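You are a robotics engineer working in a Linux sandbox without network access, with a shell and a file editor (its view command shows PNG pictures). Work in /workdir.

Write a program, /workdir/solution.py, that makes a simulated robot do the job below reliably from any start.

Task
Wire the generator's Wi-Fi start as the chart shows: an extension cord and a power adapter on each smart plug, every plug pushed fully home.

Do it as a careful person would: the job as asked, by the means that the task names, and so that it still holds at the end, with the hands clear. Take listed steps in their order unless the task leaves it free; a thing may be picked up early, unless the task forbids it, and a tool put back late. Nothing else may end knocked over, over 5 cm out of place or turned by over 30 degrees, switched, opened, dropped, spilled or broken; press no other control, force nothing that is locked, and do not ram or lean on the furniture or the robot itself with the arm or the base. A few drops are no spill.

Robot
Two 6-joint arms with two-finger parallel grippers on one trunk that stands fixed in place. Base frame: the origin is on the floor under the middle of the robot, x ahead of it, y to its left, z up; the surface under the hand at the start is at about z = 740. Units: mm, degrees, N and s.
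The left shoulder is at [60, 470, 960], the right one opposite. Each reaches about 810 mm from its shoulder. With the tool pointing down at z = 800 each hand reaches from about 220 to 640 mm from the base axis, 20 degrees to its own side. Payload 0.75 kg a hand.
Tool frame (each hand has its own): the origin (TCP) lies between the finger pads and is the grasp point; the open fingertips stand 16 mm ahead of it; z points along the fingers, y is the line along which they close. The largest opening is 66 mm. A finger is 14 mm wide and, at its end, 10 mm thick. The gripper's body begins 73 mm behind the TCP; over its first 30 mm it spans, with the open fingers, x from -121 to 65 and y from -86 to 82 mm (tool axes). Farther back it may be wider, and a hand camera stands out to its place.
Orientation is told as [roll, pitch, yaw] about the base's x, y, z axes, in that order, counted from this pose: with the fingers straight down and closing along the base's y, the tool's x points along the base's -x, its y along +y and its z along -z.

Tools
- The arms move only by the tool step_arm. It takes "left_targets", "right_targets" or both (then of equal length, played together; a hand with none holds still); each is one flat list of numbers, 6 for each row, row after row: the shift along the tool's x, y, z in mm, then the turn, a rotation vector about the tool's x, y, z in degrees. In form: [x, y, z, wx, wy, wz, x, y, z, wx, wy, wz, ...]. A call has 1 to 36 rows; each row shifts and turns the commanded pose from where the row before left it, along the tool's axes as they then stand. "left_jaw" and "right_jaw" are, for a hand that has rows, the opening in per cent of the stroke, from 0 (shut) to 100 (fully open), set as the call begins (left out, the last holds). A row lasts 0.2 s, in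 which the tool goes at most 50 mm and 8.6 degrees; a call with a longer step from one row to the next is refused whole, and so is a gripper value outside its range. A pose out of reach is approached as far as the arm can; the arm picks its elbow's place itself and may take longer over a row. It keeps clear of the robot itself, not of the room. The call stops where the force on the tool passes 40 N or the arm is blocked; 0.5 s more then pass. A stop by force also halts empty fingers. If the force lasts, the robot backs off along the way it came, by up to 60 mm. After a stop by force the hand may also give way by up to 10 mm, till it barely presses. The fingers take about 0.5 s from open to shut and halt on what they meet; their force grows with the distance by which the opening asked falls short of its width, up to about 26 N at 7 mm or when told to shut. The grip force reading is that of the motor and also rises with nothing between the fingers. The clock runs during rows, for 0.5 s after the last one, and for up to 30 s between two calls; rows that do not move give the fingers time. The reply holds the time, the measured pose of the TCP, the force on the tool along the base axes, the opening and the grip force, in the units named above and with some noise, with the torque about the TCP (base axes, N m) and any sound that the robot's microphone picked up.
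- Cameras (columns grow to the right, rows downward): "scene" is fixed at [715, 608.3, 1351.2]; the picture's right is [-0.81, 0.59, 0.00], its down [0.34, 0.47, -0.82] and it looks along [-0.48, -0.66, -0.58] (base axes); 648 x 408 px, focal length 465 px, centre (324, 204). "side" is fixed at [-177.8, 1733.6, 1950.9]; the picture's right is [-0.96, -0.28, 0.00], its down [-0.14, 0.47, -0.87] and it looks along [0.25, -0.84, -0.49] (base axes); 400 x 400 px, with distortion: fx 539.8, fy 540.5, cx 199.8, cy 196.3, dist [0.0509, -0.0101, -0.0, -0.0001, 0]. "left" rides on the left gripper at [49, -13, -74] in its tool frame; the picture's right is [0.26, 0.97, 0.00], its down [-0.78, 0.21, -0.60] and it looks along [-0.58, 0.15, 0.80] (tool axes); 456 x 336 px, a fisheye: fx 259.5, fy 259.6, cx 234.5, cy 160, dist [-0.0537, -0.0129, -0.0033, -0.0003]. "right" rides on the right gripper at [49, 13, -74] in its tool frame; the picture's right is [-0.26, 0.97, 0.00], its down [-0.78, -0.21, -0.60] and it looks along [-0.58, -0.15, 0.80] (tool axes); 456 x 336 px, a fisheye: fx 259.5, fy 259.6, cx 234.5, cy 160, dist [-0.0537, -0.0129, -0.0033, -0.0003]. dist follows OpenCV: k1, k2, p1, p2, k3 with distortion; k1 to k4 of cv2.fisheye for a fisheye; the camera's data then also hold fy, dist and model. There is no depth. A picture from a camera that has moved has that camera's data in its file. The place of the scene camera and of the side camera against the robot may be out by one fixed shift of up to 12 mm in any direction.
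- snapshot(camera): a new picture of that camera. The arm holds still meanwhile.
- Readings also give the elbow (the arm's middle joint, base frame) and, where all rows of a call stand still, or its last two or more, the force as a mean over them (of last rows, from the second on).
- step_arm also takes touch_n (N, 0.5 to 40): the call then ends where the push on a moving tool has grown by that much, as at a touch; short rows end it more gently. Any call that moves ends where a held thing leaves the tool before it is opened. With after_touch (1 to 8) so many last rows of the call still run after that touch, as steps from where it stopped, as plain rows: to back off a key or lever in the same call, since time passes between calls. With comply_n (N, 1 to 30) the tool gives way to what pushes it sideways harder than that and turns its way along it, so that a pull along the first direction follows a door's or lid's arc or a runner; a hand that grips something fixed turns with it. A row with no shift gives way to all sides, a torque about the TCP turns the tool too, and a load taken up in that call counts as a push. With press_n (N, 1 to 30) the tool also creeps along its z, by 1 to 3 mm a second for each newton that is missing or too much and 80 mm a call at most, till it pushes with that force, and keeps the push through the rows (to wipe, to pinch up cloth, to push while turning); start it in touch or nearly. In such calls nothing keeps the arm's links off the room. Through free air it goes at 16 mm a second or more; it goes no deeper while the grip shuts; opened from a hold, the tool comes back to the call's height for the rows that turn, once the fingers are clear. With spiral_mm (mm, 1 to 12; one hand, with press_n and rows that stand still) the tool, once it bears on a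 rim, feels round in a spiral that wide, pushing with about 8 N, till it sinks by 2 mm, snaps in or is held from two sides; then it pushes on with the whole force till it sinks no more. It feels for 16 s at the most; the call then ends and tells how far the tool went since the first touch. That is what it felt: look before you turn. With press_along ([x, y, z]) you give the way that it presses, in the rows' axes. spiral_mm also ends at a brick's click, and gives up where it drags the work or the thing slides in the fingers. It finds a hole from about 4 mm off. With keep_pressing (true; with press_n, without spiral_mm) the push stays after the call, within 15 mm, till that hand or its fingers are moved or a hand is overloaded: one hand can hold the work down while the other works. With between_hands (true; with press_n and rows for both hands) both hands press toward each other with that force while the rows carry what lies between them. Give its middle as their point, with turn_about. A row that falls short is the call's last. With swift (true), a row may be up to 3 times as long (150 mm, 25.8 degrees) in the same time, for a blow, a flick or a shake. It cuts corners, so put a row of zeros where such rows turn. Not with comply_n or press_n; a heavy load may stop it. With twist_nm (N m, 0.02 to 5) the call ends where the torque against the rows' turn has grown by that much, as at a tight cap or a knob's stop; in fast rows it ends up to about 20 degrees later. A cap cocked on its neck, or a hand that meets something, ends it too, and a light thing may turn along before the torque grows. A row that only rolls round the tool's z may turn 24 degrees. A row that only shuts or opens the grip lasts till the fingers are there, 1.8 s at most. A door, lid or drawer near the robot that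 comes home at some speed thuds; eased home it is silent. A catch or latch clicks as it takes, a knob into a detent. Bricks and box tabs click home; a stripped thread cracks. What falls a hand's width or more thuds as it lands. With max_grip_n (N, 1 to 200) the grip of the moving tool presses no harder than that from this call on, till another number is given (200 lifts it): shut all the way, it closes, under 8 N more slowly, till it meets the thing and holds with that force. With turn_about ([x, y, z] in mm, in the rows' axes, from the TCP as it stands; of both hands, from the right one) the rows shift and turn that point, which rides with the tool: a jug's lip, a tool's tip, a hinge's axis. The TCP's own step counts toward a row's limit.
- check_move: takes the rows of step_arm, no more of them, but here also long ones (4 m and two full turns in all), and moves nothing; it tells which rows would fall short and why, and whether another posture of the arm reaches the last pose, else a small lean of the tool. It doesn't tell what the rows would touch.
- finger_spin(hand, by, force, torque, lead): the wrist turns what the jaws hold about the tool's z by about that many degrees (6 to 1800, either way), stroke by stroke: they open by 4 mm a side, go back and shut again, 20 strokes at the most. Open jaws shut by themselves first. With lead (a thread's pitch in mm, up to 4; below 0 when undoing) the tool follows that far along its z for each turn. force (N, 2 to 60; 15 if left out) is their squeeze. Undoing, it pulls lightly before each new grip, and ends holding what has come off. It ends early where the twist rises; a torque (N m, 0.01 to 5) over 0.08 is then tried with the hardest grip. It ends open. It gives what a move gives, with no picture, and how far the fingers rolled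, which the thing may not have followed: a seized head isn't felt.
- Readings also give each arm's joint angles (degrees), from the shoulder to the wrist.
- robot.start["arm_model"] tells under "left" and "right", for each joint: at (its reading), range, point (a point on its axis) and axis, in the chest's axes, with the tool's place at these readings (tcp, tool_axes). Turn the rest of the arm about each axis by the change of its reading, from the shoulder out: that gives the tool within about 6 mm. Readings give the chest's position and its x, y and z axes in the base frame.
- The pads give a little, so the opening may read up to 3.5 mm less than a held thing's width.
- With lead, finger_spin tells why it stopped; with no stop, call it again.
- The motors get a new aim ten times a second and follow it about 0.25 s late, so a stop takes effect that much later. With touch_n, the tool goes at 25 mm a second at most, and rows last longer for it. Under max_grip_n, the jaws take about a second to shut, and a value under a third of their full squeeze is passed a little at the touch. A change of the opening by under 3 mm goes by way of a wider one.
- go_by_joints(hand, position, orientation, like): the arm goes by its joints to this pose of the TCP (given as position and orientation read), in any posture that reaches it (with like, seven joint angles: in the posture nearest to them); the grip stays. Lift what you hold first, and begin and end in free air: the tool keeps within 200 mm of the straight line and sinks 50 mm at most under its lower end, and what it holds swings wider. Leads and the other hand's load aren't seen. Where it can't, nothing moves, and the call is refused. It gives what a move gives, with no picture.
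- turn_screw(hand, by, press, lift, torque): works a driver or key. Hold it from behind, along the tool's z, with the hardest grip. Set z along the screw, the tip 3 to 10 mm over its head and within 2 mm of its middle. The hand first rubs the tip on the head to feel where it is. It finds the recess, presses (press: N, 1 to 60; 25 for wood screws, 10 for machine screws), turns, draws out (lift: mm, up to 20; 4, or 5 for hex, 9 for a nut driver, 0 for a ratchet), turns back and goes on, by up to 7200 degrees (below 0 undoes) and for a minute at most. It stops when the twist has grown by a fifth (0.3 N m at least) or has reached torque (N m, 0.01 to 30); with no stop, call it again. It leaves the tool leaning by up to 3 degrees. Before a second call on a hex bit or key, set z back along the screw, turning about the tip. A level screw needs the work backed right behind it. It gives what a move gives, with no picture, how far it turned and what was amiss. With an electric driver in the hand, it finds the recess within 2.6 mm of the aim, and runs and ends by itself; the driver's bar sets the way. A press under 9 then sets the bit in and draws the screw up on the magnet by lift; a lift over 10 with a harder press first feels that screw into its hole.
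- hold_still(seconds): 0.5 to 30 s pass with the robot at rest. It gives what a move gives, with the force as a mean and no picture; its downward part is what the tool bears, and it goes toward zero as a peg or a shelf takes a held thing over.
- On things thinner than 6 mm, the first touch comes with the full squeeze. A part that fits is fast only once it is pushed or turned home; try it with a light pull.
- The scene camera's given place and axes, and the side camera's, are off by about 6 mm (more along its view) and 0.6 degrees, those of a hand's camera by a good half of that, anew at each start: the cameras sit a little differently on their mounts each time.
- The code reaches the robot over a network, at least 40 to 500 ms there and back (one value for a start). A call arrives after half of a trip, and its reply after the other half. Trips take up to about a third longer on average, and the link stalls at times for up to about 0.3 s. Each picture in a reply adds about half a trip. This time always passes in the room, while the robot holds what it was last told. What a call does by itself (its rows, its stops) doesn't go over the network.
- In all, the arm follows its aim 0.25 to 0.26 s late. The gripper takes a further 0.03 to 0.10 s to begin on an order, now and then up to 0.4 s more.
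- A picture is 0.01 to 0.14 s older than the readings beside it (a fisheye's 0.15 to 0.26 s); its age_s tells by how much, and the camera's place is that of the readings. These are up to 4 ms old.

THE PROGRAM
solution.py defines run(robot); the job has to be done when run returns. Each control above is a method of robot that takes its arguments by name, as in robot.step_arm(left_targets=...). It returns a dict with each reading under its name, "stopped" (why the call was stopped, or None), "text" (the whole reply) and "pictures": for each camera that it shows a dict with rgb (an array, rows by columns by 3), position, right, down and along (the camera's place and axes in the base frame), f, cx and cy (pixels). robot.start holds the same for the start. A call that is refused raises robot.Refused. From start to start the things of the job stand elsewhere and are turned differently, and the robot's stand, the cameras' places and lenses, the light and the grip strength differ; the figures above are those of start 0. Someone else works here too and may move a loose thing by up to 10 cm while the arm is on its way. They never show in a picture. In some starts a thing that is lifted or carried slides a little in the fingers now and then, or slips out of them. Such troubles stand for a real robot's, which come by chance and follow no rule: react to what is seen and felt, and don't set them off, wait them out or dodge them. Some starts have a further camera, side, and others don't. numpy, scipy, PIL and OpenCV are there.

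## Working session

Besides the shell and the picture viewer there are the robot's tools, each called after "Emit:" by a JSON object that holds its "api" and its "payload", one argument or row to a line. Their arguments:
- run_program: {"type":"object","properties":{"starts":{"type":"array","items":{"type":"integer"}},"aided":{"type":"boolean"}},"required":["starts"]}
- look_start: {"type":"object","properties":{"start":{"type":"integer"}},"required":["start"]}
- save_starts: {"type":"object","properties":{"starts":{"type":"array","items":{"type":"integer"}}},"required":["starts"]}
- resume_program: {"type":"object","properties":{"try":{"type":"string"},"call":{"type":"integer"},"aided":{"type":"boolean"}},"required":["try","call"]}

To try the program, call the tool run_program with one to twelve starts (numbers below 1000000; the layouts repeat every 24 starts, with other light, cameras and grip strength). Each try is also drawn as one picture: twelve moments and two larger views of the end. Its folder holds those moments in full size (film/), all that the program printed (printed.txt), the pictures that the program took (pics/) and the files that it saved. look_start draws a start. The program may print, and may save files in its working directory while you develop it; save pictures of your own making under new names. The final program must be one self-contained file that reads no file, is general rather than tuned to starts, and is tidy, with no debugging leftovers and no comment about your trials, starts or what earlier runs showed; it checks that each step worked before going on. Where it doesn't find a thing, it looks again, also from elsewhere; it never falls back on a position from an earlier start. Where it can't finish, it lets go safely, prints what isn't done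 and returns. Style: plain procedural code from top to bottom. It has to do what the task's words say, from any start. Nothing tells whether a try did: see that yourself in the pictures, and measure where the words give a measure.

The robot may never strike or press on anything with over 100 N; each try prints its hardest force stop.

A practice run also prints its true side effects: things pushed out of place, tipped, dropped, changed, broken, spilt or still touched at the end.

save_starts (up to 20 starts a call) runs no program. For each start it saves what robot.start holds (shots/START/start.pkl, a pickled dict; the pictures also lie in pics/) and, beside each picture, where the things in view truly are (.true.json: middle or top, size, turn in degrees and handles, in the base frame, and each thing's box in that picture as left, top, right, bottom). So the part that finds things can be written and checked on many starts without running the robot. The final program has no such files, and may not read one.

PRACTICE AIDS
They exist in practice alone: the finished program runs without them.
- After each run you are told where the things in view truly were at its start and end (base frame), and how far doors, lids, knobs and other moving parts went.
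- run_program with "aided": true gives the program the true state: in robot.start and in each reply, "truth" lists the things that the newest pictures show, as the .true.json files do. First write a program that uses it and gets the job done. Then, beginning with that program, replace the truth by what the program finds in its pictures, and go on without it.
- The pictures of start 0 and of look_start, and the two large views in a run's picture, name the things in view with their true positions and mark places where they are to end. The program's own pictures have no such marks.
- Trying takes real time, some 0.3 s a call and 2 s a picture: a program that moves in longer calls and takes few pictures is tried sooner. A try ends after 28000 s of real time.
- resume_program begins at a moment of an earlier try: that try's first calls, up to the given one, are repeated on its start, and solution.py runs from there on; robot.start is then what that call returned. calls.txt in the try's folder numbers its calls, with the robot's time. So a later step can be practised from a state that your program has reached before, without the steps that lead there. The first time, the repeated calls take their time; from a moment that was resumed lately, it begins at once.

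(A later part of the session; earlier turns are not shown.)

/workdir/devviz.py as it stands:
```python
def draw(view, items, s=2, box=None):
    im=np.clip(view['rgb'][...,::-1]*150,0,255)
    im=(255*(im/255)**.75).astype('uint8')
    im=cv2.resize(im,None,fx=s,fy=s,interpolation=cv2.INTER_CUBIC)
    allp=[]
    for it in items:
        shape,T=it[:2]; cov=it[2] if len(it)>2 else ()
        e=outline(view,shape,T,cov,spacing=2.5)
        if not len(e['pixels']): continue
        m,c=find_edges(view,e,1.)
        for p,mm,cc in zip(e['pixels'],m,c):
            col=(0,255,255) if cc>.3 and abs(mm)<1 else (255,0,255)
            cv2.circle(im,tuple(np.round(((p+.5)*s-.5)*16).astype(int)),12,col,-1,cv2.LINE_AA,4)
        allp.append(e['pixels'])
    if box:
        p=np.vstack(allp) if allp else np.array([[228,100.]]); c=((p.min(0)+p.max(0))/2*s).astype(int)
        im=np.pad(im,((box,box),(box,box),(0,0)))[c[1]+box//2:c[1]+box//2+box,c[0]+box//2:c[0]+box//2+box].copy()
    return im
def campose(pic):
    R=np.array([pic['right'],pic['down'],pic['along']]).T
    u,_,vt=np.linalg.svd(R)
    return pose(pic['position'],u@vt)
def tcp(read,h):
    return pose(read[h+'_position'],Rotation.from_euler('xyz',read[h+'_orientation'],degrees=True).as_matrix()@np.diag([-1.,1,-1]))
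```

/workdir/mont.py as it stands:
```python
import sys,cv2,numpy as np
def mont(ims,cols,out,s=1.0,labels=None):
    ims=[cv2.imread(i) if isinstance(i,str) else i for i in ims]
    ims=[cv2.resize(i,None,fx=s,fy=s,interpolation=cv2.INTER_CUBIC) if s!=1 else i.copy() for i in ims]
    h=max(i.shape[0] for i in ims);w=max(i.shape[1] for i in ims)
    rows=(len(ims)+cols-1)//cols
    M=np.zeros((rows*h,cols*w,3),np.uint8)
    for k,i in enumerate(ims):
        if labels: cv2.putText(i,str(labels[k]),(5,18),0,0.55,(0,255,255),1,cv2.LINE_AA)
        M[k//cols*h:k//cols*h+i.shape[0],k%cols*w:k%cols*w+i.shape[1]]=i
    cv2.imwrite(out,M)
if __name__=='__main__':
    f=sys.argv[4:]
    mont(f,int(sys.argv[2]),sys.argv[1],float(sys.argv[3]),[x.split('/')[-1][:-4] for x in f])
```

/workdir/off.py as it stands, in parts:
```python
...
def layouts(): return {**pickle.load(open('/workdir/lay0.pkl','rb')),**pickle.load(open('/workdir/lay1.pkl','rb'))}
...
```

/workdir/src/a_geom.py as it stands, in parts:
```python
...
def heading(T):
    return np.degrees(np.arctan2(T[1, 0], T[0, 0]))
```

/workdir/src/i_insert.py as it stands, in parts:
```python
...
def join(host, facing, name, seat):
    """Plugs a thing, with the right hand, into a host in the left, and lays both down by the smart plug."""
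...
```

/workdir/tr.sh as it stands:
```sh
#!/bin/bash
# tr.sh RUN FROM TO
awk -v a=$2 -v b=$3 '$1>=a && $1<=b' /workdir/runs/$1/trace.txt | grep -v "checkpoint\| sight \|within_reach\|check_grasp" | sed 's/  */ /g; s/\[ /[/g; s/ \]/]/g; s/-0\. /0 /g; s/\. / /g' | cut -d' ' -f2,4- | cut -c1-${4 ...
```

```bash
cd /workdir && cat off.py; cat s11.py; ls; ls runs; ls runs/027_start2
```

```text
import pickle,json,glob,time,sys,types
exec(''.join(open(f).read() for f in sorted(glob.glob('/workdir/src/*.py'))))
exec(open('/workdir/devviz.py').read())
from mont import mont
np.set_printoptions(precision=2, suppress=True, linewidth=170)
NAME={'short orange cord socket':'orange socket','short orange cord plug':'orange plug','short green cord socket':'green socket','short green cord plug':'green plug','power adapter':'adapter','barrel plug':'barrel','green taped smart plug':'green smart plug','red taped smart plug':'red smart plug'}
def truth_pose(t):
    n=t['name']; c=np.array(t['centre'],float)
    if 'smart' in n: return pose(c,(0,0,t['yaw']-90))@pose((10.9,-5.1,0))
    d=10.5 if 'barrel' in n else 15.8 if 'adapter' in n else 25.8 if 'socket' in n else 18.2
    return pose(c,(0,0,t['yaw']+90))@pose((d,0,0))
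def truths(s):
    TR={}
    for k in (s%24,s%24+24):
        for f in glob.glob(f'/workdir/shots/{k}/pics/*.true.json') if k==s or s>39 else []:
            for t in json.load(open(f))['things']: TR[t['name'],tuple(t['centre'])]=t
    return list(TR.values())
def fake(s):
    return begin(types.SimpleNamespace(start=pickle.load(open(f'/workdir/shots/{s}/start.pkl','rb'))))
def errors(s):
    out={}
    for n,W in PLACES.items():
        C=[truth_pose(t) for t in truths(s) if NAME.get(t['name'])==kind_of(n)]
        if C: T=min(C,key=lambda T:length(T[:3,3]-W[:3,3])); out[n]=np.r_[W[:3,3]-T[:3,3],wrap(heading(W)-heading(T))].round(1)
    return out
def layouts(): return {**pickle.load(open('/workdir/lay0.pkl','rb')),**pickle.load(open('/workdir/lay1.pkl','rb'))}
def topview(P,sc=.42,extra=()):
    im=np.full((int(620*sc),int(1050*sc),3),235,np.uint8); px=lambda p:np.int32(np.c_[(500-p[:,1])*sc,(800-p[:,0])*sc])
    for n,T in P.items():
        col=(0,140,255) if 'orange' in n else (0,0,255) if 'red' in n else (0,140,0) if 'green' in n else (0,0,0) if ' ' in n else (150,150,150)
        for sol,m in SHAPES[kind_of(n)]['solids']: cv2.fillConvexPoly(im,cv2.convexHull(px(carry(T,sol))),col)
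    for pts,col in extra:
        for p in px(pts): cv2.circle(im,tuple(p),1,col,-1)
    cv2.rectangle(im,(0,0),im.shape[1::-1],(0,0,0)); return im
def runlog(run):
    d=glob.glob('/workdir/runs/'+run)[0]; L=pickle.load(open(d+'/log.pkl','rb'))['log']
    F={h:sorted(glob.glob(f'{d}/pics/*_{h}.png'),key=lambda f:int(f.split('/')[-1].split('_')[0]))[L[0]['tag']!='begin' and glob.glob(f'{d}/pics/000_{h}.png')!=[]:] for h in SIDE}
    for l in L: l['file']=F[l['hand']].pop(0) if F[l['hand']] else None
    return L
def picture(l):
    p=json.load(open(l['file'][:-3]+'json')); p['rgb']=cv2.imread(l['file'])[...,::-1]; return p
def revisit(l,arms=True):
    ROBOT['reply']=l['reply']
    if arms:
        ARMS.update(pickle.loads(pickle.dumps(l['arms']))); PLACES.clear(); PLACES.update(l['places']); SEATS.clear(); SEATS.update(l['seats'])
        for a in ARMS.values(): a['hold']=a['hold'] and Grasp(*a['hold'])
    return look(l['hand'],picture(l))
exec(open('off.py').read())
L=layouts(); fake(0)
for s in range(24):
    PLACES.clear(); PLACES.update(L[s][0]); PLACES.setdefault('outlet',pose((0,522,.7))@PLACES['relay']); row=[]
    for n,h in (('START barrel','right'),('STOP barrel','right'),('green smart plug','right'),('green socket','left'),('START adapter','right'),('red smart plug','right'),('orange socket','left'),('STOP adapter','right'),('green plug','left'),('orange plug','left')):
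        G=working_grasps(n); res='**NONE**'
        for sl,least in ((0,.1),(8,0)):
            room=obstacles([n],shrink=sl); R=best_grasps([h],n,G,room,least)
            if R: res='' if not sl else 'nudge'; break
            for mover,g in best_grasps(SIDE,n,carrying_grasps(n),room,0)[:12:2]:
                P=free_place(mover,n,g,(h,G[0]))
                if P is not None: res='fetch%s %s %s %.2f by %d'%('*'*bool(sl),mover[0],(g.point[1],g.facing,g.swing,g.tilt),grasp_ease(mover,n,PLACES[n],g,room),length(P[:3,3]-PLACES[n][:3,3])); break
            else: continue
            break
        if res: row.append(n+' '+res)
        del PLACES[n]
    print(s,'; '.join(row))
__pycache__
a1.py
a2.py
a3.py
crop.py
det0.pkl
det1.pkl
dev0.py
dev1.py
dev_arm.py
devviz.py
e16.py
e17.py
ed.py
fits0.pkl
hook.py
lay0.pkl
lay1.pkl
mk.sh
mont.py
off.py
old
pics
runs
s1.py
s10.py
s11.py
s2.py
s3.py
s4.py
s5.py
s6.py
s7.py
s8.py
s9.py
shots
show.py
solution.py
src
start0
t.py
tr.sh
v
003_start0
004_start0
004_start1
005_start0
006_start0
007_start0
007_start1
007_start2
008_start0
008_start2
009_start0
010_start0
011_start0
012_start0
013_start0
014_start0
015_start0
016_start0
017_start1
018_start1
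019_start1
019_start2
020_start0
021_start0
022_start0
022_start10
022_start15
022_start3
023_start0
023_start2
024_start0
024_start2
025_start0
026_start2
027_start0
027_start2
027_start3
calls.txt
film
film.png
log.pkl
pics
printed.txt
solution.py
trace.txt
```

```bash
cd /workdir && ./tr.sh 027_start3 20 180 130 | grep -v "fit m\|^[0-9]* find\|run_up" | head -120
```

```text
21 take right START barrel G((-12, 0) f0 s0 t35) True
26 before shutting: miss (base) [-0.9 1.3 1.5] F [-3 -0.6 1.8]
28 opening 12.1
29 pads [-14.3 0.1 6.6] lean 33
30 insert right relay [0 -31 0.]/-120
31 pads [-15.3 0.2 6.8] lean 44
33 pair [0.91, 0.86] dX [0.3 0.6 1.2 -0.4 0.4 -0.2] slip [0 0 -0.1 -0.1 -0.3 0.1]
33 tips [-7.2 -0.2 2.1] ang [0.2 0.5 0.2]
33 enter right relay [0 -31 0.]/-120 [596 -269 779.]/-0
35 pair [0.93, 0.83] dX [0.1 -0.3 0 0.1 0 -0.1] slip [0 0 0 -0.1 -0.2 -0.1]
35 tips [-2.8 -0.6 0.4] ang [-0.4 -0.2 -0.]
37 pair [0.94, 0.82] dX [0.3 0 0.1 0.1 -0.1 -0.1] slip [0 0.1 0 -0.1 -0.1 0.1]
37 tips [0 1.8 -0.6] ang [-0.1 0.1 0.3]
39 pair [0.94, 0.83] dX [-0.1 0.2 0.2 0.1 -0.1 -0.1] slip [0 0 0 -0.1 -0.1 -0.1]
39 tips [-1 0.2 -0.3] ang [0.1 0 -0.1]
41 pair [0.95, 0.81] dX [0.2 -0.2 -0.2 0.1 -0.1 -0.1] slip [0 0 0 -0.1 -0.2 -0.]
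41 tips [0.2 1.5 -1.4] ang [0.5 0.1 -0.2]
43 pair [0.93, 0.84] dX [-0.1 0.3 0.3 0.1 -0.1 -0.] slip [0 0 0 -0.1 -0.1 -0.]
43 tips [-2.7 0.6 0.] ang [-0.1 -0.1 0.2]
45 pair [0.95, 0.83] dX [0 -0.1 -0.2 0.1 0 -0.] slip [0 0 0 0 -0.2 -0.]
45 tips [0.1 1.9 -1.] ang [0.3 0 0.2]
47 pair [0.94, 0.83] dX [0.1 0.1 0.1 0.1 -0.1 -0.1] slip [0 0 0 0 -0.1 0.]
47 tips [-2.3 1.2 2.5] ang [0.1 0 -0.]
49 pair [0.94, 0.83] dX [0 -0.1 0.2 0.1 -0.2 0.1] slip [0 0 0 0 -0.1 -0.1]
49 tips [-1.7 -1.3 1.1] ang [0 -0.2 -0.3]
51 pair [0.94, 0.82] dX [0 0.2 0.1 0.1 0 -0.1] slip [0 0 0 0 -0.1 0.]
51 tips [-0.8 -0.6 1.] ang [0 -0.2 -0.]
53 pair [0.94, 0.82] dX [0.1 0.1 -0.2 0.2 0 0.] slip [0 0 0 -0.1 -0.1 0.]
53 tips [-0.1 1.1 -0.2] ang [0.3 0.1 0.3]
55 pair [0.95, 0.83] dX [0 -0.2 0.3 0.1 -0.1 -0.2] slip [0 0 0 0 -0.1 -0.]
55 tips [-0.5 -0.6 -0.4] ang [-0.1 0 -0.2]
57 pair [0.94, 0.82] dX [0.3 0 0 0.1 0 -0.] slip [0 0 0 -0.1 -0.1 -0.]
57 tips [0.6 1.3 -1.9] ang [0.2 0 0.3]
59 pair [0.94, 0.83] dX [-0.4 0.2 0.2 0.1 -0.1 -0.] slip [0 0 0 -0.1 -0.1 -0.]
59 tips [-1.5 0.1 0.5] ang [-0.1 -0.2 -0.2]
61 pair [0.94, 0.83] dX [0.3 -0.2 -0.5 0.1 -0.1 -0.1] slip [0 0 0 0 -0.2 -0.]
61 tips [0 1.6 -0.7] ang [0 0.1 0.3]
63 pair [0.95, 0.82] dX [0 0.1 0.4 0.1 -0.2 -0.] slip [0 0 0 0 -0.1 -0.]
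63 tips [-0.9 1.6 2.2] ang [0.3 -0.2 0.1]
65 pair [0.94, 0.83] dX [0.2 -0.1 0 0.1 0 -0.] slip [0 0 0.1 0 -0.1 -0.]
65 tips [-1.7 0 1.8] ang [-0.1 -0.1 0.2]
67 pair [0.96, 0.82] dX [0 0.4 -0.2 0.2 -0.1 0.] slip [0 0 0 0 -0.2 -0.1]
67 tips [-0.4 2 1.4] ang [0.4 0 0.2]
69 pair [0.95, 0.83] dX [0 0 0.5 0.1 -0.1 0.] slip [0 0 0 0 -0.1 0.]
69 tips [-1.2 -0.2 -0.4] ang [-0.1 -0.2 -0.2]
71 pair [0.95, 0.83] dX [0 -0.1 0 0.2 -0.1 0.] slip [0 0 0 0 -0.2 -0.]
71 tips [-1 -0.7 -1.] ang [0 -0.1 -0.2]
73 pair [0.95, 0.8] dX [0.1 -0.1 0 0.2 0 -0.1] slip [0 0 0 0 -0.2 -0.1]
73 tips [1.2 0.8 -2.2] ang [0.2 -0.2 0.2]
73 TROUBLE the START barrel does not enter the relay
73 recover
75 lay_down right
75 put_down right [464 -283 746.]/-128
77 let_go right
79 park right
80 let_go left
82 park left
83 plug_into_box START barrel relay START
83 park left
84 pick right START barrel
86 take right START barrel G((-12, 0) f0 s0 t32) True
91 before shutting: miss (base) [-0.6 -1.1 0.7] F [-4 -2.4 1.4]
93 opening 11.8
94 pads [-14.2 0 5.9] lean 32
95 insert right relay [0 -31 0.]/165
96 pads [-14.2 -0.2 6.4] lean 32
98 pair [0.99, 0.81] dX [1.5 0.1 1.3 -0.5 0.2 0.1] slip [0 0 0 0.1 0 0.]
98 tips [-8.9 1.1 1.5] ang [0.2 -0.1 -0.5]
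98 enter right relay [0 -31 0.]/165 [597 -269 779.]/0
100 pair [0.99, 0.79] dX [-0.1 0.2 -0.1 0.1 0 0.1] slip [0 0 0 0 0 -0.]
100 tips [-3.5 1.2 1.2] ang [0.1 -0.3 0.3]
102 pair [0.99, 0.79] dX [-0.1 -0.1 0.2 0 0 0.] slip [0 0 0 0 0 -0.]
102 tips [-1.7 0 0.4] ang [-0.1 0 -0.2]
104 pair [0.99, 0.8] dX [0.1 0.1 -0.3 -0.1 -0.1 0.1] slip [0 0 0 -0.1 -0.1 -0.1]
104 tips [1.8 0.1 -0.3] ang [-0.2 0 -0.]
104 push_home right relay [0 -31 0.]/165 [597 -269 779.]/0
105 r p[584.7 -296.2 802.7] F[-3.3 -2.2 6.5] o11.8
106 r p[584.8 -296.4 801.5] F[2.6 -0.9 9.2] o11.8
107 r p[584.5 -296.3 798.7] F[5.5 0.6 8.8] o11.8
108 TEXT ['heard: snap']
108 r p[584.9 -296.3 796.6] F[0.4 0 15.6] o11.8
109 r p[584.9 -296.3 797.] F[-1.6 0.5 0.7] o11.8
110 pair [0.99, 0.56] dX [-0.1 -0.5 -0.2 0 -0.1 0.3] slip [0 0 -0.1 -0.2 0 -0.1]
110 tips [8.5 -0.4 -0.] ang [0.6 -0.5 -0.2]
110 let_go right
112 plug_into_box STOP barrel relay STOP
112 park left
113 pick right STOP barrel
115 take right STOP barrel G((-12, 0) f0 s0 t35) True
120 before shutting: miss (base) [1 0.1 0.3] F [-1.5 -0.3 1.8]
122 opening 12.0
123 pads [-15.5 -0.2 6.4] lean 35
124 insert right relay [0 31 0.]/165
125 pads [-16.4 0.1 6.1] lean 45
127 pair [0.92, 0.98] dX [1 0.2 0.8 -0.5 0.2 -0.] slip [0 0 -0.1 0 -0.1 -0.]
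127 tips [-5.8 -0.8 2.5] ang [-0.1 -0.3 -0.7]
127 enter right relay [0 31 0.]/165 [597 -269 778.]/0
129 pair [0.89, 0.98] dX [-0.1 -0.1 0.2 -0.1 -0.1 -0.] slip [0 0 0 0 -0.1 -0.]
129 tips [-3.6 -1.4 -0.3] ang [0 -0.2 -0.3]
131 pair [0.91, 0.95] dX [0.2 0.2 -0.2 0 -0.1 0.] slip [0 0 0 -0.1 -0.2 0.]
131 tips [-0.4 0.3 1.1] ang [-0.4 -0.2 0.6]
133 pair [0.9, 0.97] dX [-0.2 -0.1 0.1 0.1 -0.2 -0.1] slip [0 0 0 0 -0.2 0.1]
133 tips [-2.1 -0.8 1.4] ang [-0.2 -0.4 0.]
135 pair [0.91, 0.96] dX [0.3 0.3 -0.2 0 -0.1 -0.1] slip [0 0.1 0 -0.1 -0.2 0.1]
135 tips [-0.4 1.5 1.1] ang [0.2 -0.3 0.1]
137 pair [0.91, 0.96] dX [-0.1 -0.1 0.2 0.1 -0.2 -0.] slip [0 0.1 0 0 -0.1 0.1]
137 tips [-0.3 1.7 -0.4] ang [0.2 -0.3 0.2]
139 pair [0.91, 0.97] dX [0.2 -0.1 0.1 0 -0.2 -0.] slip [-0.1 0 0.1 0 0 0.]
139 tips [-2.8 -0.2 -1.] ang [-0.1 0.1 -0.1]
141 pair [0.9, 0.96] dX [0.1 0.4 -0.2 0.1 -0.1 0.1] slip [0 0.1 0.1 0 -0.2 0.2]
141 tips [-2.3 0.2 1.9] ang [0 0.1 0.3]
143 pair [0.91, 0.95] dX [0.1 -0.3 -0.1 0 -0.1 0.] slip [0 0 0.1 0.1 -0.1 -0.]
143 tips [-0.4 -1.5 0.1] ang [0.1 -0.2 -0.]
145 pair [0.9, 0.97] dX [0.2 -0.2 0.1 -0.1 -0.1 0.1] slip [0 0 0 0 -0.1 -0.1]
145 tips [-1.6 -1.5 0.1] ang [-0.1 -0.1 -0.2]
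147 pair [0.91, 0.97] dX [0.1 0.1 -0.2 0 -0.1 -0.] slip [0 0 0.1 0 -0.1 0.]
147 tips [-2.2 0.5 0.3] ang [0.1 0 0.3]
149 pair [0.91, 0.92] dX [-0.2 0.3 0.2 0.1 -0.2 0.1] slip [0 0 0.1 0 -0.1 0.1]
149 tips [1 0.5 -2.4] ang [0.3 0 -0.2]
151 pair [0.92, 0.93] dX [0.1 -0.4 0 0 -0.2 -0.1] slip [0 0 0 0 -0.1 0.1]
```

```bash
cd /workdir && cat > s12.py <<'E'
exec(open('off.py').read())
L=layouts()
for s in range(24):
    P=L[s][0]
    f=lambda n:'%4d %4d %4d'%(P[n][0,3],P[n][1,3],heading(P[n])) if n in P else ' '*14
    print('%2d'%s,'|'.join(f(n) for n in ('green socket','green plug','orange socket','orange plug','green smart plug','red smart plug','START adapter','STOP adapter')),'%d %d'%tuple(P['relay'][:2,3]+(0,522)))
E
python3 s12.py; ls runs/027_start3/film; python3 show.py 027_start3 '[500,506,512,552,556,560,590,592]' 1
```

```text
 0  262   48  -95| 311   44  -98| 405   57  -59| 461   89  -59| 426   -1   78| 523  -37   98| 292 -241   66| 427 -149  107 549 199
 1  341  190  -91| 401  187  -91| 371   23  -99| 431   14  -99| 447  -44   86| 534    9   87| 330 -159  114| 469 -178  126 602 249
 2  299   54  -77| 359   68  -77| 436   73 -130| 482   35 -130| 411  -31  105| 533  -49  100| 323 -285   78| 464 -197   76 602 200
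 3  335  168  -94| 394  164  -94| 433   39 -107| 490   21 -107| 380    1   86| 577   12  111| 368 -263   92| 467  -83   62 602 252
 4  286  108 -109| 344   88 -109| 421   81 -102| 480   70 -102| 409  -42   95| 572  -34   90| 319 -227   66| 461 -133   57 601 201
 5  308   79  -75| 366   94  -75| 426   66  -82| 486   73  -83| 426   -6   82| 571  -34   74| 338 -238   96| 471 -171   74 601 201
 6  300   78  -78| 358   91  -78| 431   41  -79| 491   53  -79| 381  -41   89| 503  -36  117| 329 -264  116| 491 -135   71 603 201
 7  259   24 -120| 310   -4 -120| 510  -45 -112| 566  -67 -111| 349  -65   99| 477  -98   59| 299 -283   63| 449 -228   87 550 150
 8  344  150  -56| 394  183  -56| 487   86  -79| 546   98  -79| 486   44   91| 587    2   74| 312 -239   85| 552  -92   74 602 246
 9  282  -36  -98| 341  -46  -98| 386   51  -62| 438   79  -62| 369 -106   77| 505  -86   88| 318 -287   63| 521 -163   96 552 150
10  307  217 -112| 359  194 -132| 464  153  -71| 522  178  -71| 442  -11   86| 544   10   96| 335 -226   99| 482 -150  109 602 252
11  292  -18 -112| 346  -48 -114| 493   84  -57| 539  113  -57| 461  -70   88| 544  -54   95| 382 -182  127| 460 -284   95 602 202
12  265  150 -105| 323  134 -105| 423  106  -96| 482   98  -96| 356  -12   84| 504   22   91| 309 -249   59| 431  -99  106 550 248
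13  298  135 -123| 347  102 -123| 451  131 -102| 511  119 -102| 395    8   88| 591   12   65| 360 -201   70| 495  -92   90 603 248
14  334  162  -99| 393  153 -100| 367   24 -117| 420   -3 -117| 517   69   88| 612   29   93| 357 -255   61| 478 -106   76 601 249
15  342  125 -109| 405  104 -109| 528  132  -90| 565  146  -60| 417   11  122| 515   15   98| 328 -153  100| 466 -175  114 601 250
16  315  120  -87| 417  133  -76| 302   12 -107| 355  -12 -109| 460  -37  111| 586   13  114| 333  -69   94| 441 -216  113 599 249
17  307   15  -79| 366   27  -79| 411   87 -100| 470   77 -100| 444   22   95| 581    7   70| 327 -218   98| 452 -108  118 601 249
18  307  109  -96| 367  102  -96| 456   28  -55| 506   63  -55| 442  -41   77| 554  -43  103| 323 -142   76| 461 -132   77 603 200
19  304   81  -99| 364   71  -99| 442  120  -85| 502  124  -85| 436    6   63| 557   -5   62| 362 -202   87| 493 -103  100 601 250
20  304  190 -117| 357  162 -117| 462  125 -109| 516  103 -114| 457   17   93| 539    1   89| 326 -196  119| 435 -243  103 599 245
21  323  101  -87| 382  103  -87| 493   77 -121| 542   44 -126| 456   14  102| 585  -28   66| 318 -258   95| 467 -123   64 600 200
22  311  103  -98| 364   89  -99| 457   59  -83| 506   62  -89| 400    5   83| 531   12   89| 321 -123   97| 462 -110   97 603 252
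23  280   98  -78| 339  110  -79| 432   98 -117| 486   70 -116| 383  -14  127| 528   -3   85| 297 -205  119| 434 -124   80 552 248
00_0s.png
01_66s.png
02_112s.png
03_187s.png
04_266s.png
05_378s.png
06_522s.png
07_717s.png
08_948s.png
09_1172s.png
10_1376s.png
11_1591s.png
```

```bash
cd /workdir && ./tr.sh 027_start3 485 660 140 | grep -v "^[0-9]* find\|run_up" | head -130
```

```text
486 fit m0.87 sh1.00 d [0.1 -0.1 -0.7 -0.1 0.2 -0.]
487 before shutting: miss (base) [-0.5 0.4 -0.5] F [-1.7 2.3 2.1]
489 opening 25.4
490 fit m0.80 sh0.79 d [0.3 0 0.4 -0.4 -0.1 -0.2]
490 fit m0.79 sh0.78 d [0.9 -0.1 2.7 0.6 -9.8 -0.3]
490 fit m0.76 sh0.79 d [-0.5 0.3 -1.8 0.5 9.6 0.1]
490 pads [-15.7 0 1.7] lean 35
491 insert left outlet [0 -31 0.]/180
492 fit m0.69 sh0.79 d [0 0 0 -1.1 -0.5 0.2]
492 fit m0.67 sh0.78 d [0.4 -0.1 2.7 0.6 -10.4 -0.1]
492 fit m0.67 sh0.79 d [-0.9 0.2 -2.8 0.1 10.2 0.5]
492 pads [-15.7 0 1.8] lean 34
494 fit m0.92 sh0.64 d [1.3 0.8 1.5 -0.2 0 0.3]
494 pair [0.84, 0.92] dX [1.4 0.9 1.5 -0.2 -0.1 0.2] slip [0 0 0.1 0 -0.1 0.1]
494 tips [-5.8 3.5 3.1] ang [0.1 -0.7 0.6]
494 enter left outlet [0 -31 0.]/180 [594 252 780.]/0
496 pair [0.84, 0.92] dX [-0.1 0.1 0 0.1 0 0.1] slip [0 0 0 0.1 -0.1 0.]
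496 tips [-0.5 3.3 1.7] ang [0.4 -0.8 0.7]
498 pair [0.84, 0.92] dX [0.2 -0.1 0 0 -0.1 -0.1] slip [0 0 0.1 0 -0.1 0.1]
498 tips [-3.1 -0.1 -0.5] ang [-0.2 0 0.]
500 pair [0.83, 0.91] dX [0 0.2 -0.2 -0.1 -0.1 0.1] slip [0 0 0 0 -0.1 -0.1]
500 tips [-0.2 0.4 -2.3] ang [-0.2 0.3 -0.]
502 pair [0.84, 0.91] dX [0 0.3 0.3 0.4 0.3 -0.] slip [0 0.1 0 0.1 0.2 0.3]
502 tips [-0.4 -1.4 -0.3] ang [0 0.2 0.1]
504 pair [0.84, 0.91] dX [-0.3 -0.3 0 0 0.1 0.1] slip [0 0 0 0 0.1 -0.]
504 tips [-1.1 0.2 0.9] ang [0.1 0.2 0.1]
506 pair [0.82, 0.91] dX [0 0 -0.1 0 0 0.1] slip [0 0 0 0.1 0 -0.]
506 tips [4.1 0 0.4] ang [0.3 0.1 -0.1]
506 push_home left outlet [0 -31 0.]/180 [594 252 780.]/0
507 l p[585.4 221 809.5] F[-3 1.3 7.7] o25.4
508 l p[585.5 220.8 805.3] F[-0.3 0.5 10.5] o25.4
509 l p[585.6 221.1 804.2] F[-3.2 1.3 16.2] o25.4
510 l p[585.8 220.9 803.7] F[-1 1.9 16.6] o25.4
511 l p[585.6 221.1 802.1] F[4.6 -2.6 14.9] o25.4
512 TEXT ['heard: snap']
512 l p[585.8 221.1 799.1] F[0.3 -1.3 19.3] o25.4
513 l p[585.5 221.1 799.8] F[1.7 -1.7 -0.2] o25.4
514 pair [0.82, 0.93] dX [0 0.1 0.2 0.1 -0.2 -0.1] slip [0 0 0 0 -0.2 0.]
514 tips [15.2 0 0.5] ang [-0.1 -0.4 0.]
514 let_go left
516 plug_into_box orange plug outlet STOP
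516 park right
517 pick left orange plug
519 fetch left orange plug  0
519 fetch left orange plug  0
519 fetch left orange plug  8
519 take left orange plug G((-40, 0) f180 s0 t-12) False
521 fit m0.87 sh1.00 d [-0.1 0.1 0.2 0.1 -0.4 0.4]
523 fit m0.93 sh1.00 d [-0.5 0.1 0.5 -0.5 -0.9 -0.3]
524 before shutting: miss (base) [0.4 0.4 0.3] F [-1.4 1.8 0.9]
526 opening 18.8
526 put_down left [543 47 750.]/-78
528 let_go left
532 take left orange plug G((-14, 0) f0 s0 t35) True
534 fit m0.96 sh1.00 d [0.1 0.1 0 0.2 -0.9 0.3]
536 fit m0.90 sh1.00 d [0.2 0.3 0.2 0.2 0.1 -0.]
538 fit m0.90 sh1.00 d [0.1 0 0.2 -0.7 -0.1 0.]
540 fit m0.90 sh1.00 d [0.1 0.1 0.2 0.2 0 -0.]
541 before shutting: miss (base) [-1.4 0.6 0.8] F [-2.8 2 1.1]
543 opening 25.8
544 fit m0.81 sh0.79 d [0.4 -0.3 -0.6 -0.3 -0.1 -1.2]
544 fit m0.77 sh0.79 d [1.2 -0.3 1.9 0.8 -9.9 -1.1]
544 fit m0.75 sh0.79 d [-0.5 0 -2.5 0.4 8.6 -0.8]
544 pads [-15.8 -0.1 2.7] lean 35
545 insert left outlet [0 31 0.]/180
546 fit m0.57 sh0.79 d [-0.1 0 0.2 -0.8 -1.1 0.5]
546 fit m0.56 sh0.79 d [0.5 -0.2 2.8 -1.6 -10.8 -0.]
546 fit m0.40 sh0.80 d [-0.2 -1 -0.6 -1.3 2.9 -0.8]
546 pads [-15.7 0 2.8] lean 34
548 fit m0.81 sh0.48 d [1.6 0.6 1.3 -0.2 0 0.1]
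548 pair [0.69, 0.81] dX [1.4 0.6 1.2 -0.1 0.3 0.1] slip [0 0 -0.1 0 0.3 0.1]
548 tips [-9.4 2.4 2.4] ang [0.5 0.3 0.1]
548 enter left outlet [0 31 0.]/180 [594 252 780.]/0
550 pair [0.7, 0.8] dX [0.1 0 0.1 0.1 0.2 0.2] slip [0 0 0 -0.1 0.1 -0.1]
550 tips [-1.7 1.7 2.9] ang [0.8 -0.4 0.2]
552 pair [0.7, 0.81] dX [-0.1 0.1 -0.2 0.1 0 -0.] slip [0 0 -0.1 0.1 0.1 0.1]
552 tips [-1.8 -1.6 -0.4] ang [0 0 0.1]
554 pair [0.7, 0.8] dX [-0.1 0.3 0.2 -0.1 0 0.] slip [0 0 0 0 0 -0.]
554 tips [-2 -0.3 -0.] ang [-0.1 0.3 0.]
556 pair [0.69, 0.81] dX [0.3 -0.2 -0.3 0 0.1 0.1] slip [0 0 0 0 -0.1 -0.]
556 tips [0.3 -0.2 -0.7] ang [-0.1 0.5 -0.2]
558 pair [0.69, 0.81] dX [-0.5 0.2 0 0.5 0.5 -0.] slip [-0.1 0.2 0 0.1 0.7 0.5]
558 tips [-2.8 -0.4 -2.1] ang [-0.3 0.9 0.5]
560 pair [0.71, 0.81] dX [-0.3 0 0 0.1 0.4 0.1] slip [0 0 -0.1 0 0.3 0.]
560 tips [-0.7 0 -0.2] ang [0.4 0.4 0.2]
562 pair [0.69, 0.8] dX [0.1 -0.1 -0.3 0 0.1 0.] slip [0 0 -0.1 0 0.1 0.]
562 tips [-0.1 -0.3 -2.8] ang [0.1 1 0.1]
564 pair [0.64, 0.82] dX [-0.4 0.5 -0.2 0.6 0.6 0.2] slip [-0.1 0.3 -0.2 0.2 0.6 0.7]
564 tips [0 -0.5 -0.4] ang [0 0.4 0.5]
566 pair [0.66, 0.81] dX [-0.1 -0.1 -0.3 0 0.4 0.1] slip [0 0 -0.2 0.2 0.4 0.]
566 tips [0 -0.1 -2.4] ang [-0.2 1.1 0.5]
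568 pair [0.64, 0.82] dX [-0.2 0.5 0.3 0.2 0.5 0.2] slip [0 0.1 -0.2 0.3 0.5 0.2]
568 tips [-1.5 -0.4 -0.1] ang [0.1 0.3 0.3]
570 pair [0.64, 0.82] dX [-0.3 -0.3 -0.4 0 0.2 0.2] slip [0 0 -0.2 0.1 0.2 -0.]
570 tips [0.1 -0.1 -2.3] ang [0.3 1.3 0.3]
572 pair [0.62, 0.83] dX [-0.3 0.1 0 0.2 0.7 0.3] slip [-0.1 0.1 -0.2 0.3 0.7 0.2]
572 tips [0.1 -0.3 -1.1] ang [0 0.7 -0.]
574 pair [0.62, 0.82] dX [-0.3 0.2 0 0 0.3 0.] slip [0 0 -0.3 0.1 0.4 0.]
574 tips [0 0.3 -3.2] ang [0.1 1.6 0.2]
576 pair [0.63, 0.84] dX [-0.2 -0.1 0.1 0 0.4 0.3] slip [0 0 -0.1 0.2 0.3 -0.]
576 tips [-1.4 0.9 0.7] ang [0.5 0.3 0.]
578 pair [0.63, 0.84] dX [-0.1 0.2 0 -0.1 0.3 0.1] slip [0 0 -0.1 0.1 0.3 -0.]
578 tips [-1 -0.3 0.4] ang [0.1 0.2 -0.5]
580 pair [0.64, 0.83] dX [-0.1 -0.2 -0.2 -0.1 0.1 -0.1] slip [0 0 0 0 0.1 -0.]
580 tips [0 -0.1 -1.9] ang [-0.1 0.8 -0.3]
582 pair [0.61, 0.83] dX [-0.2 0 0.2 0.1 0.2 0.1] slip [0 0 -0.2 0.1 0.2 -0.]
582 tips [-2.7 -0.6 -0.3] ang [-0.1 0.4 0.2]
584 pair [0.6, 0.85] dX [-0.1 0 0 0.1 0.1 0.1] slip [-0.1 0 -0.1 0 0 0.1]
584 tips [-1 -0.8 3.2] ang [0.3 0.1 -0.2]
586 pair [0.59, 0.84] dX [0 0 0 -0.1 0.1 -0.1] slip [0.1 0 0 0 0.1 -0.1]
586 tips [-2.4 -0.7 2.2] ang [0.1 -0.1 0.]
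588 pair [0.61, 0.82] dX [-0.1 0 -0.1 0 0.2 0.] slip [0 0 0 -0.1 0.1 0.]
588 tips [-0.1 -1.1 -0.6] ang [-0.3 0.8 0.1]
590 pair [0.59, 0.86] dX [-0.1 0 0.1 0 0.1 0.] slip [0 0 -0.1 0 0.1 -0.]
590 tips [0 0.2 -1.] ang [-0.1 -0.2 -0.1]
592 pair [0.59, 0.82] dX [0 -0.3 0 0 0.2 0.] slip [0 0 0 0 0.2 -0.1]
592 tips [0.1 0.5 -2.9] ang [-0.3 0.3 -0.]
592 TROUBLE the orange plug does not enter the outlet
592 recover
593 let_go right
595 park right
597 lay_down left
597 put_down left [460 273 750.]/-144
599 let_go left
601 park left
602 plug_into_box orange plug outlet STOP
602 park right
603 pick left orange plug
621 fetch left orange plug  0
621 take left orange plug G((-40, 0) f0 s0 t-12) False
```

View /workdir/v/a.png

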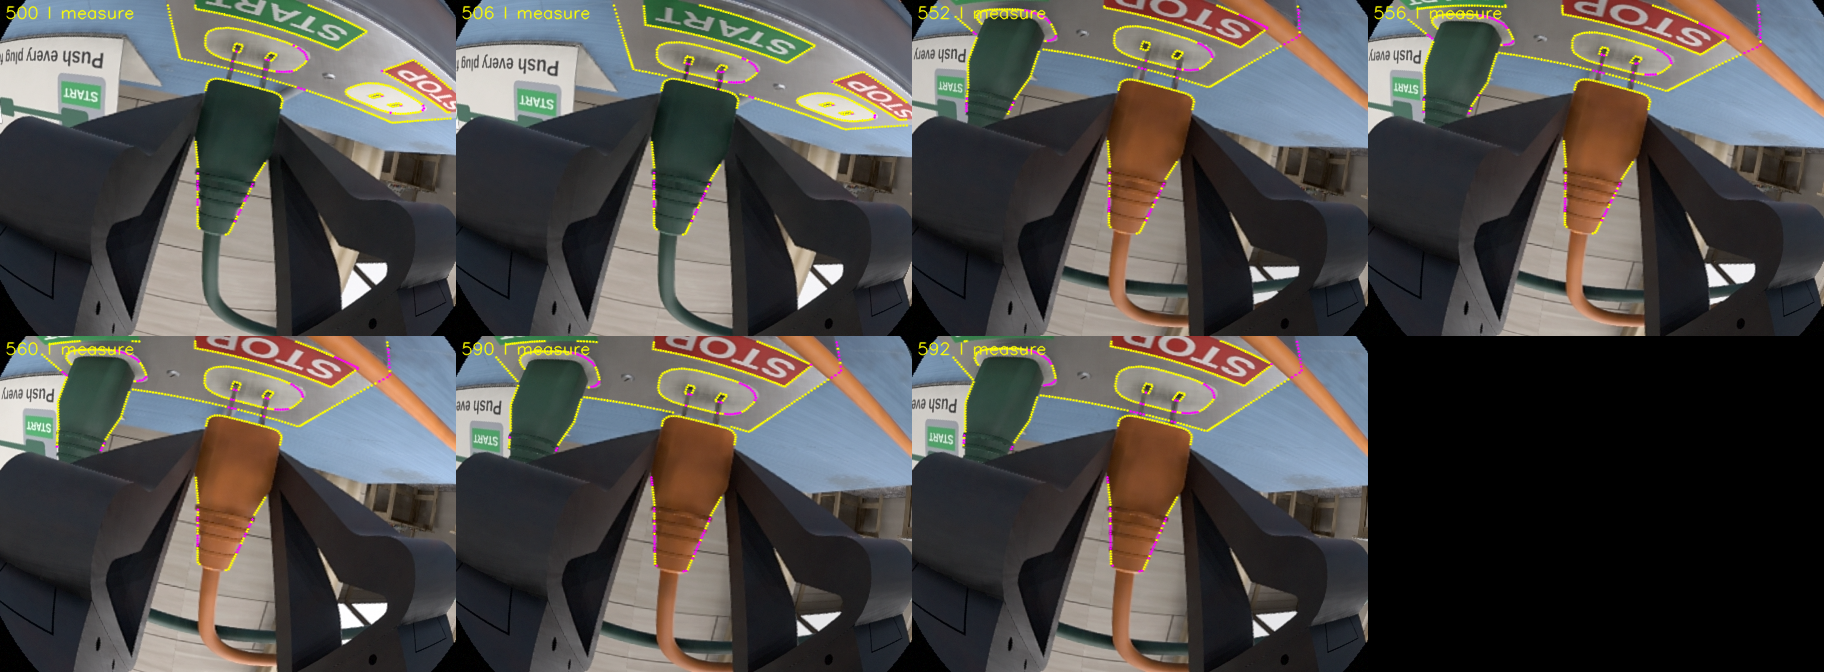

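View /workdir/runs/027_start3/film/10_1376s.png

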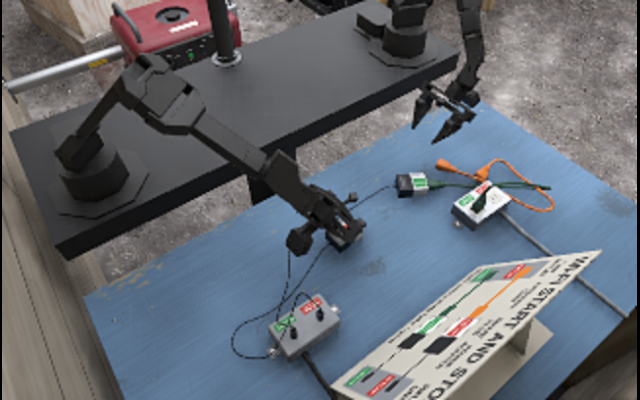

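```bash
cd /workdir && grep -l spiral_mm runs/*/solution.py; grep -h "spiral_mm" runs/*/solution.py | sort | uniq -c; cat > s13.py <<'E'
import re,glob,numpy as np
np.set_printoptions(precision=1,suppress=True,linewidth=200)
for f in sorted(glob.glob('runs/02[3-7]*/trace.txt')):
    last=None; ru=False; cur=None
    for l in open(f):
        w=l.split()
        if w[2]=='enter': print(f[5:15],w[0],w[3:5]); cur=1; last=None
        if w[2] in('push_home','TROUBLE'): cur=None
        if w[2]=='run_up': ru=True
        if w[2]=='tips' and cur:
            v=np.array(re.findall(r'\[(.*?)\]',l)[0].split(),float)
            if not ru and last is not None: print('     ',last,'->',v,'drift',(v-last)[1:],'IN' if v[0]>1.4 else '')
            last=v; ru=False
E
python3 s13.py
```

```text
runs/010_start0/solution.py
runs/015_start0/solution.py
      1     r=ROBOT['reply']=robot.step_arm(left_targets=[0.]*18,press_n=20,spiral_mm=4,press_along=d.tolist())
      1     r=ROBOT['reply']=robot.step_arm(right_targets=[0.]*18,press_n=12,spiral_mm=4,press_along=d.tolist())
024_start0 52 ['right', 'relay']
      [-1.  -0.   0.5] -> [-0.1  0.1  0.1] drift [ 0.1 -0.4] 
      [-1.1 -0.   0.1] -> [ 1.6 -0.1  0. ] drift [-0.1 -0.1] IN
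024_start0 85 ['right', 'relay']
      [-2.1  0.3  0.5] -> [ 0.3 -0.9 -0.4] drift [-1.2 -0.9] 
      [-0.8  0.6  0.5] -> [ 1.2  0.1 -0.8] drift [-0.5 -1.3] 
      [-1.   0.6  1.4] -> [0.9 0.  0.8] drift [-0.6 -0.6] 
      [-1.8 -0.3 -0. ] -> [1.6 0.1 0.3] drift [0.4 0.3] IN
024_start2 32 ['right', 'relay']
      [-3.4 -0.6 -0.5] -> [ 1.5  0.2 -0.4] drift [0.8 0.1] IN
027_start0 33 ['right', 'relay']
      [-1.8  0.3  0.2] -> [ 0.6  1.4 -1.3] drift [ 1.1 -1.5] 
      [-1.2  0.4 -0.1] -> [ 0.8  1.3 -1. ] drift [ 0.9 -0.9] 
      [-0.8 -0.8 -0.1] -> [ 1.8  0.  -0.8] drift [ 0.8 -0.7] IN
027_start0 116 ['right', 'relay']
      [-1.   0.2  0.2] -> [ 2.2  0.3 -0. ] drift [ 0.1 -0.2] IN
027_start0 202 ['right', 'green']
      [-1.4  0.3  0.6] -> [0.1 0.2 0.5] drift [-0.1 -0.1] 
      [-1.9 -0.8  0.3] -> [ 0.4 -0.9 -0. ] drift [-0.1 -0.3] 
      [-1.7 -0.   0.9] -> [1.9 0.5 0.2] drift [ 0.5 -0.7] IN
027_start0 276 ['right', 'green']
      [-1.8  0.5  0. ] -> [ 3.2  0.1 -0.5] drift [-0.4 -0.5] IN
027_start0 341 ['right', 'orange']
      [-1.8  0.1 -0.8] -> [ 3.9 -0.1  0.5] drift [-0.2  1.3] IN
027_start2 35 ['right', 'relay']
      [-1.7 -0.8 -0.1] -> [ 2.8  0.2 -0.9] drift [ 1.  -0.8] IN
027_start2 78 ['right', 'relay']
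      [-2.7  0.6  0.1] -> [ 1.9  0.6 -0.9] drift [ 0. -1.] IN
027_start2 124 ['right', 'green']
      [-1.7 -0.5 -0. ] -> [ 3.9 -0.1  1. ] drift [0.4 1. ] IN
027_start2 183 ['right', 'green']
      [-1.4 -0.3 -0.2] -> [-0.1  0.4  0.7] drift [0.7 0.9] 
      [-0.6 -0.  -0.6] -> [ 3.2  0.2 -0.6] drift [0.2 0. ] IN
027_start2 348 ['right', 'red']
      [-2.2  0.2 -0.2] -> [ 2.8  0.2 -0.6] drift [ 0.  -0.4] IN
027_start2 622 ['left', 'outlet']
      [-1.5 -0.1 -0.5] -> [-0.2  1.2 -2.1] drift [ 1.3 -1.6] 
      [-1.2  0.3 -0.1] -> [ 0.   1.1 -1. ] drift [ 0.8 -0.9] 
      [-1.   0.5 -0.3] -> [-0.   1.2 -0.9] drift [ 0.7 -0.6] 
      [-1.9 -0.8  0.5] -> [ 0.5  0.7 -0.1] drift [ 1.5 -0.6] 
      [-0.9 -0.4 -0.5] -> [-0.2  0.3 -2. ] drift [ 0.7 -1.5] 
      [-1.  -0.1 -0.2] -> [-0.1  0.6 -1.4] drift [ 0.7 -1.2] 
      [-1.3 -0.2  2.5] -> [-0.3  1.6  1.9] drift [ 1.8 -0.6] 
      [-3.   0.  -1.5] -> [-0.2  2.6 -3.1] drift [ 2.6 -1.6] 
027_start2 703 ['left', 'outlet']
      [-1.  -0.2  0.5] -> [3.7 0.3 0.1] drift [ 0.5 -0.4] IN
027_start3 33 ['right', 'relay']
      [-2.8 -0.6  0.4] -> [-0.   1.8 -0.6] drift [ 2.4 -1. ] 
      [-1.   0.2 -0.3] -> [ 0.2  1.5 -1.4] drift [ 1.3 -1.1] 
      [-2.7  0.6  0. ] -> [ 0.1  1.9 -1. ] drift [ 1.3 -1. ] 
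      [-0.8 -0.6  1. ] -> [-0.1  1.1 -0.2] drift [ 1.7 -1.2] 
      [-0.5 -0.6 -0.4] -> [ 0.6  1.3 -1.9] drift [ 1.9 -1.5] 
      [-1.5  0.1  0.5] -> [ 0.   1.6 -0.7] drift [ 1.5 -1.2] 
      [-1.7 -0.   1.8] -> [-0.4  2.   1.4] drift [ 2.  -0.4] 
      [-1.  -0.7 -1. ] -> [ 1.2  0.8 -2.2] drift [ 1.5 -1.2] 
027_start3 98 ['right', 'relay']
      [-1.7 -0.   0.4] -> [ 1.8  0.1 -0.3] drift [ 0.1 -0.7] IN
027_start3 127 ['right', 'relay']
      [-2.2  0.5  0.3] -> [ 1.   0.5 -2.4] drift [ 0.  -2.7] 
      [-0.7 -0.3  0.3] -> [-0. -2. -1.] drift [-1.7 -1.3] 
      [-0.5 -0.3  0.5] -> [-0.1 -2.  -0.7] drift [-1.7 -1.2] 
      [-1.6 -0.8  0.5] -> [-0.1 -2.   0.4] drift [-1.2 -0.1] 
      [-2.1 -0.8 -1.1] -> [-0.1 -2.3 -2. ] drift [-1.5 -0.9] 
      [-1.6 -0.1  0.7] -> [ 1.2  0.3 -2.2] drift [ 0.4 -2.9] 
027_start3 204 ['right', 'relay']
      [-1.7  0.   0.5] -> [ 2.3  0.5 -0.6] drift [ 0.5 -1.1] IN
027_start3 258 ['right', 'green']
      [-1.8 -0.9  0.4] -> [ 3.7 -0.1  1.1] drift [0.8 0.7] IN
027_start3 324 ['right', 'green']
      [-2.3  0.7 -0.4] -> [ 2.9  0.1 -0.2] drift [-0.6  0.2] IN
027_start3 434 ['right', 'red']
      [-2.   0.7  0.2] -> [ 0.5  0.3 -0.8] drift [-0.4 -1. ] 
      [-1.3  0.3  0.4] -> [ 3.2  0.1 -1.2] drift [-0.2 -1.6] IN
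027_start3 494 ['left', 'outlet']
      [-3.1 -0.1 -0.5] -> [-0.2  0.4 -2.3] drift [ 0.5 -1.8] 
      [-1.1  0.2  0.9] -> [4.1 0.  0.4] drift [-0.2 -0.5] IN
027_start3 548 ['left', 'outlet']
      [-2.  -0.3 -0. ] -> [ 0.3 -0.2 -0.7] drift [ 0.1 -0.7] 
      [-0.7  0.  -0.2] -> [-0.1 -0.3 -2.8] drift [-0.3 -2.6] 
      [-0.  -0.5 -0.4] -> [-0.  -0.1 -2.4] drift [ 0.4 -2. ] 
      [-1.5 -0.4 -0.1] -> [ 0.1 -0.1 -2.3] drift [ 0.3 -2.2] 
      [ 0.1 -0.3 -1.1] -> [ 0.   0.3 -3.2] drift [ 0.6 -2.1] 
      [-1.  -0.3  0.4] -> [ 0.  -0.1 -1.9] drift [ 0.2 -2.3] 
      [-2.4 -0.7  2.2] -> [-0.1 -1.1 -0.6] drift [-0.4 -2.8] 
      [-0.   0.2 -1. ] -> [ 0.1  0.5 -2.9] drift [ 0.3 -1.9] 
027_start3 683 ['right', 'orange']
      [-1.2 -0.5 -0.1] -> [3.7 0.  0.5] drift [0.5 0.6] IN
```

```bash
cd /workdir && python3 show.py 027_start3 '[504,506,556,560,564,566]' 5 '(190,20,300,110)' nodots
```

```text
(no output)
```

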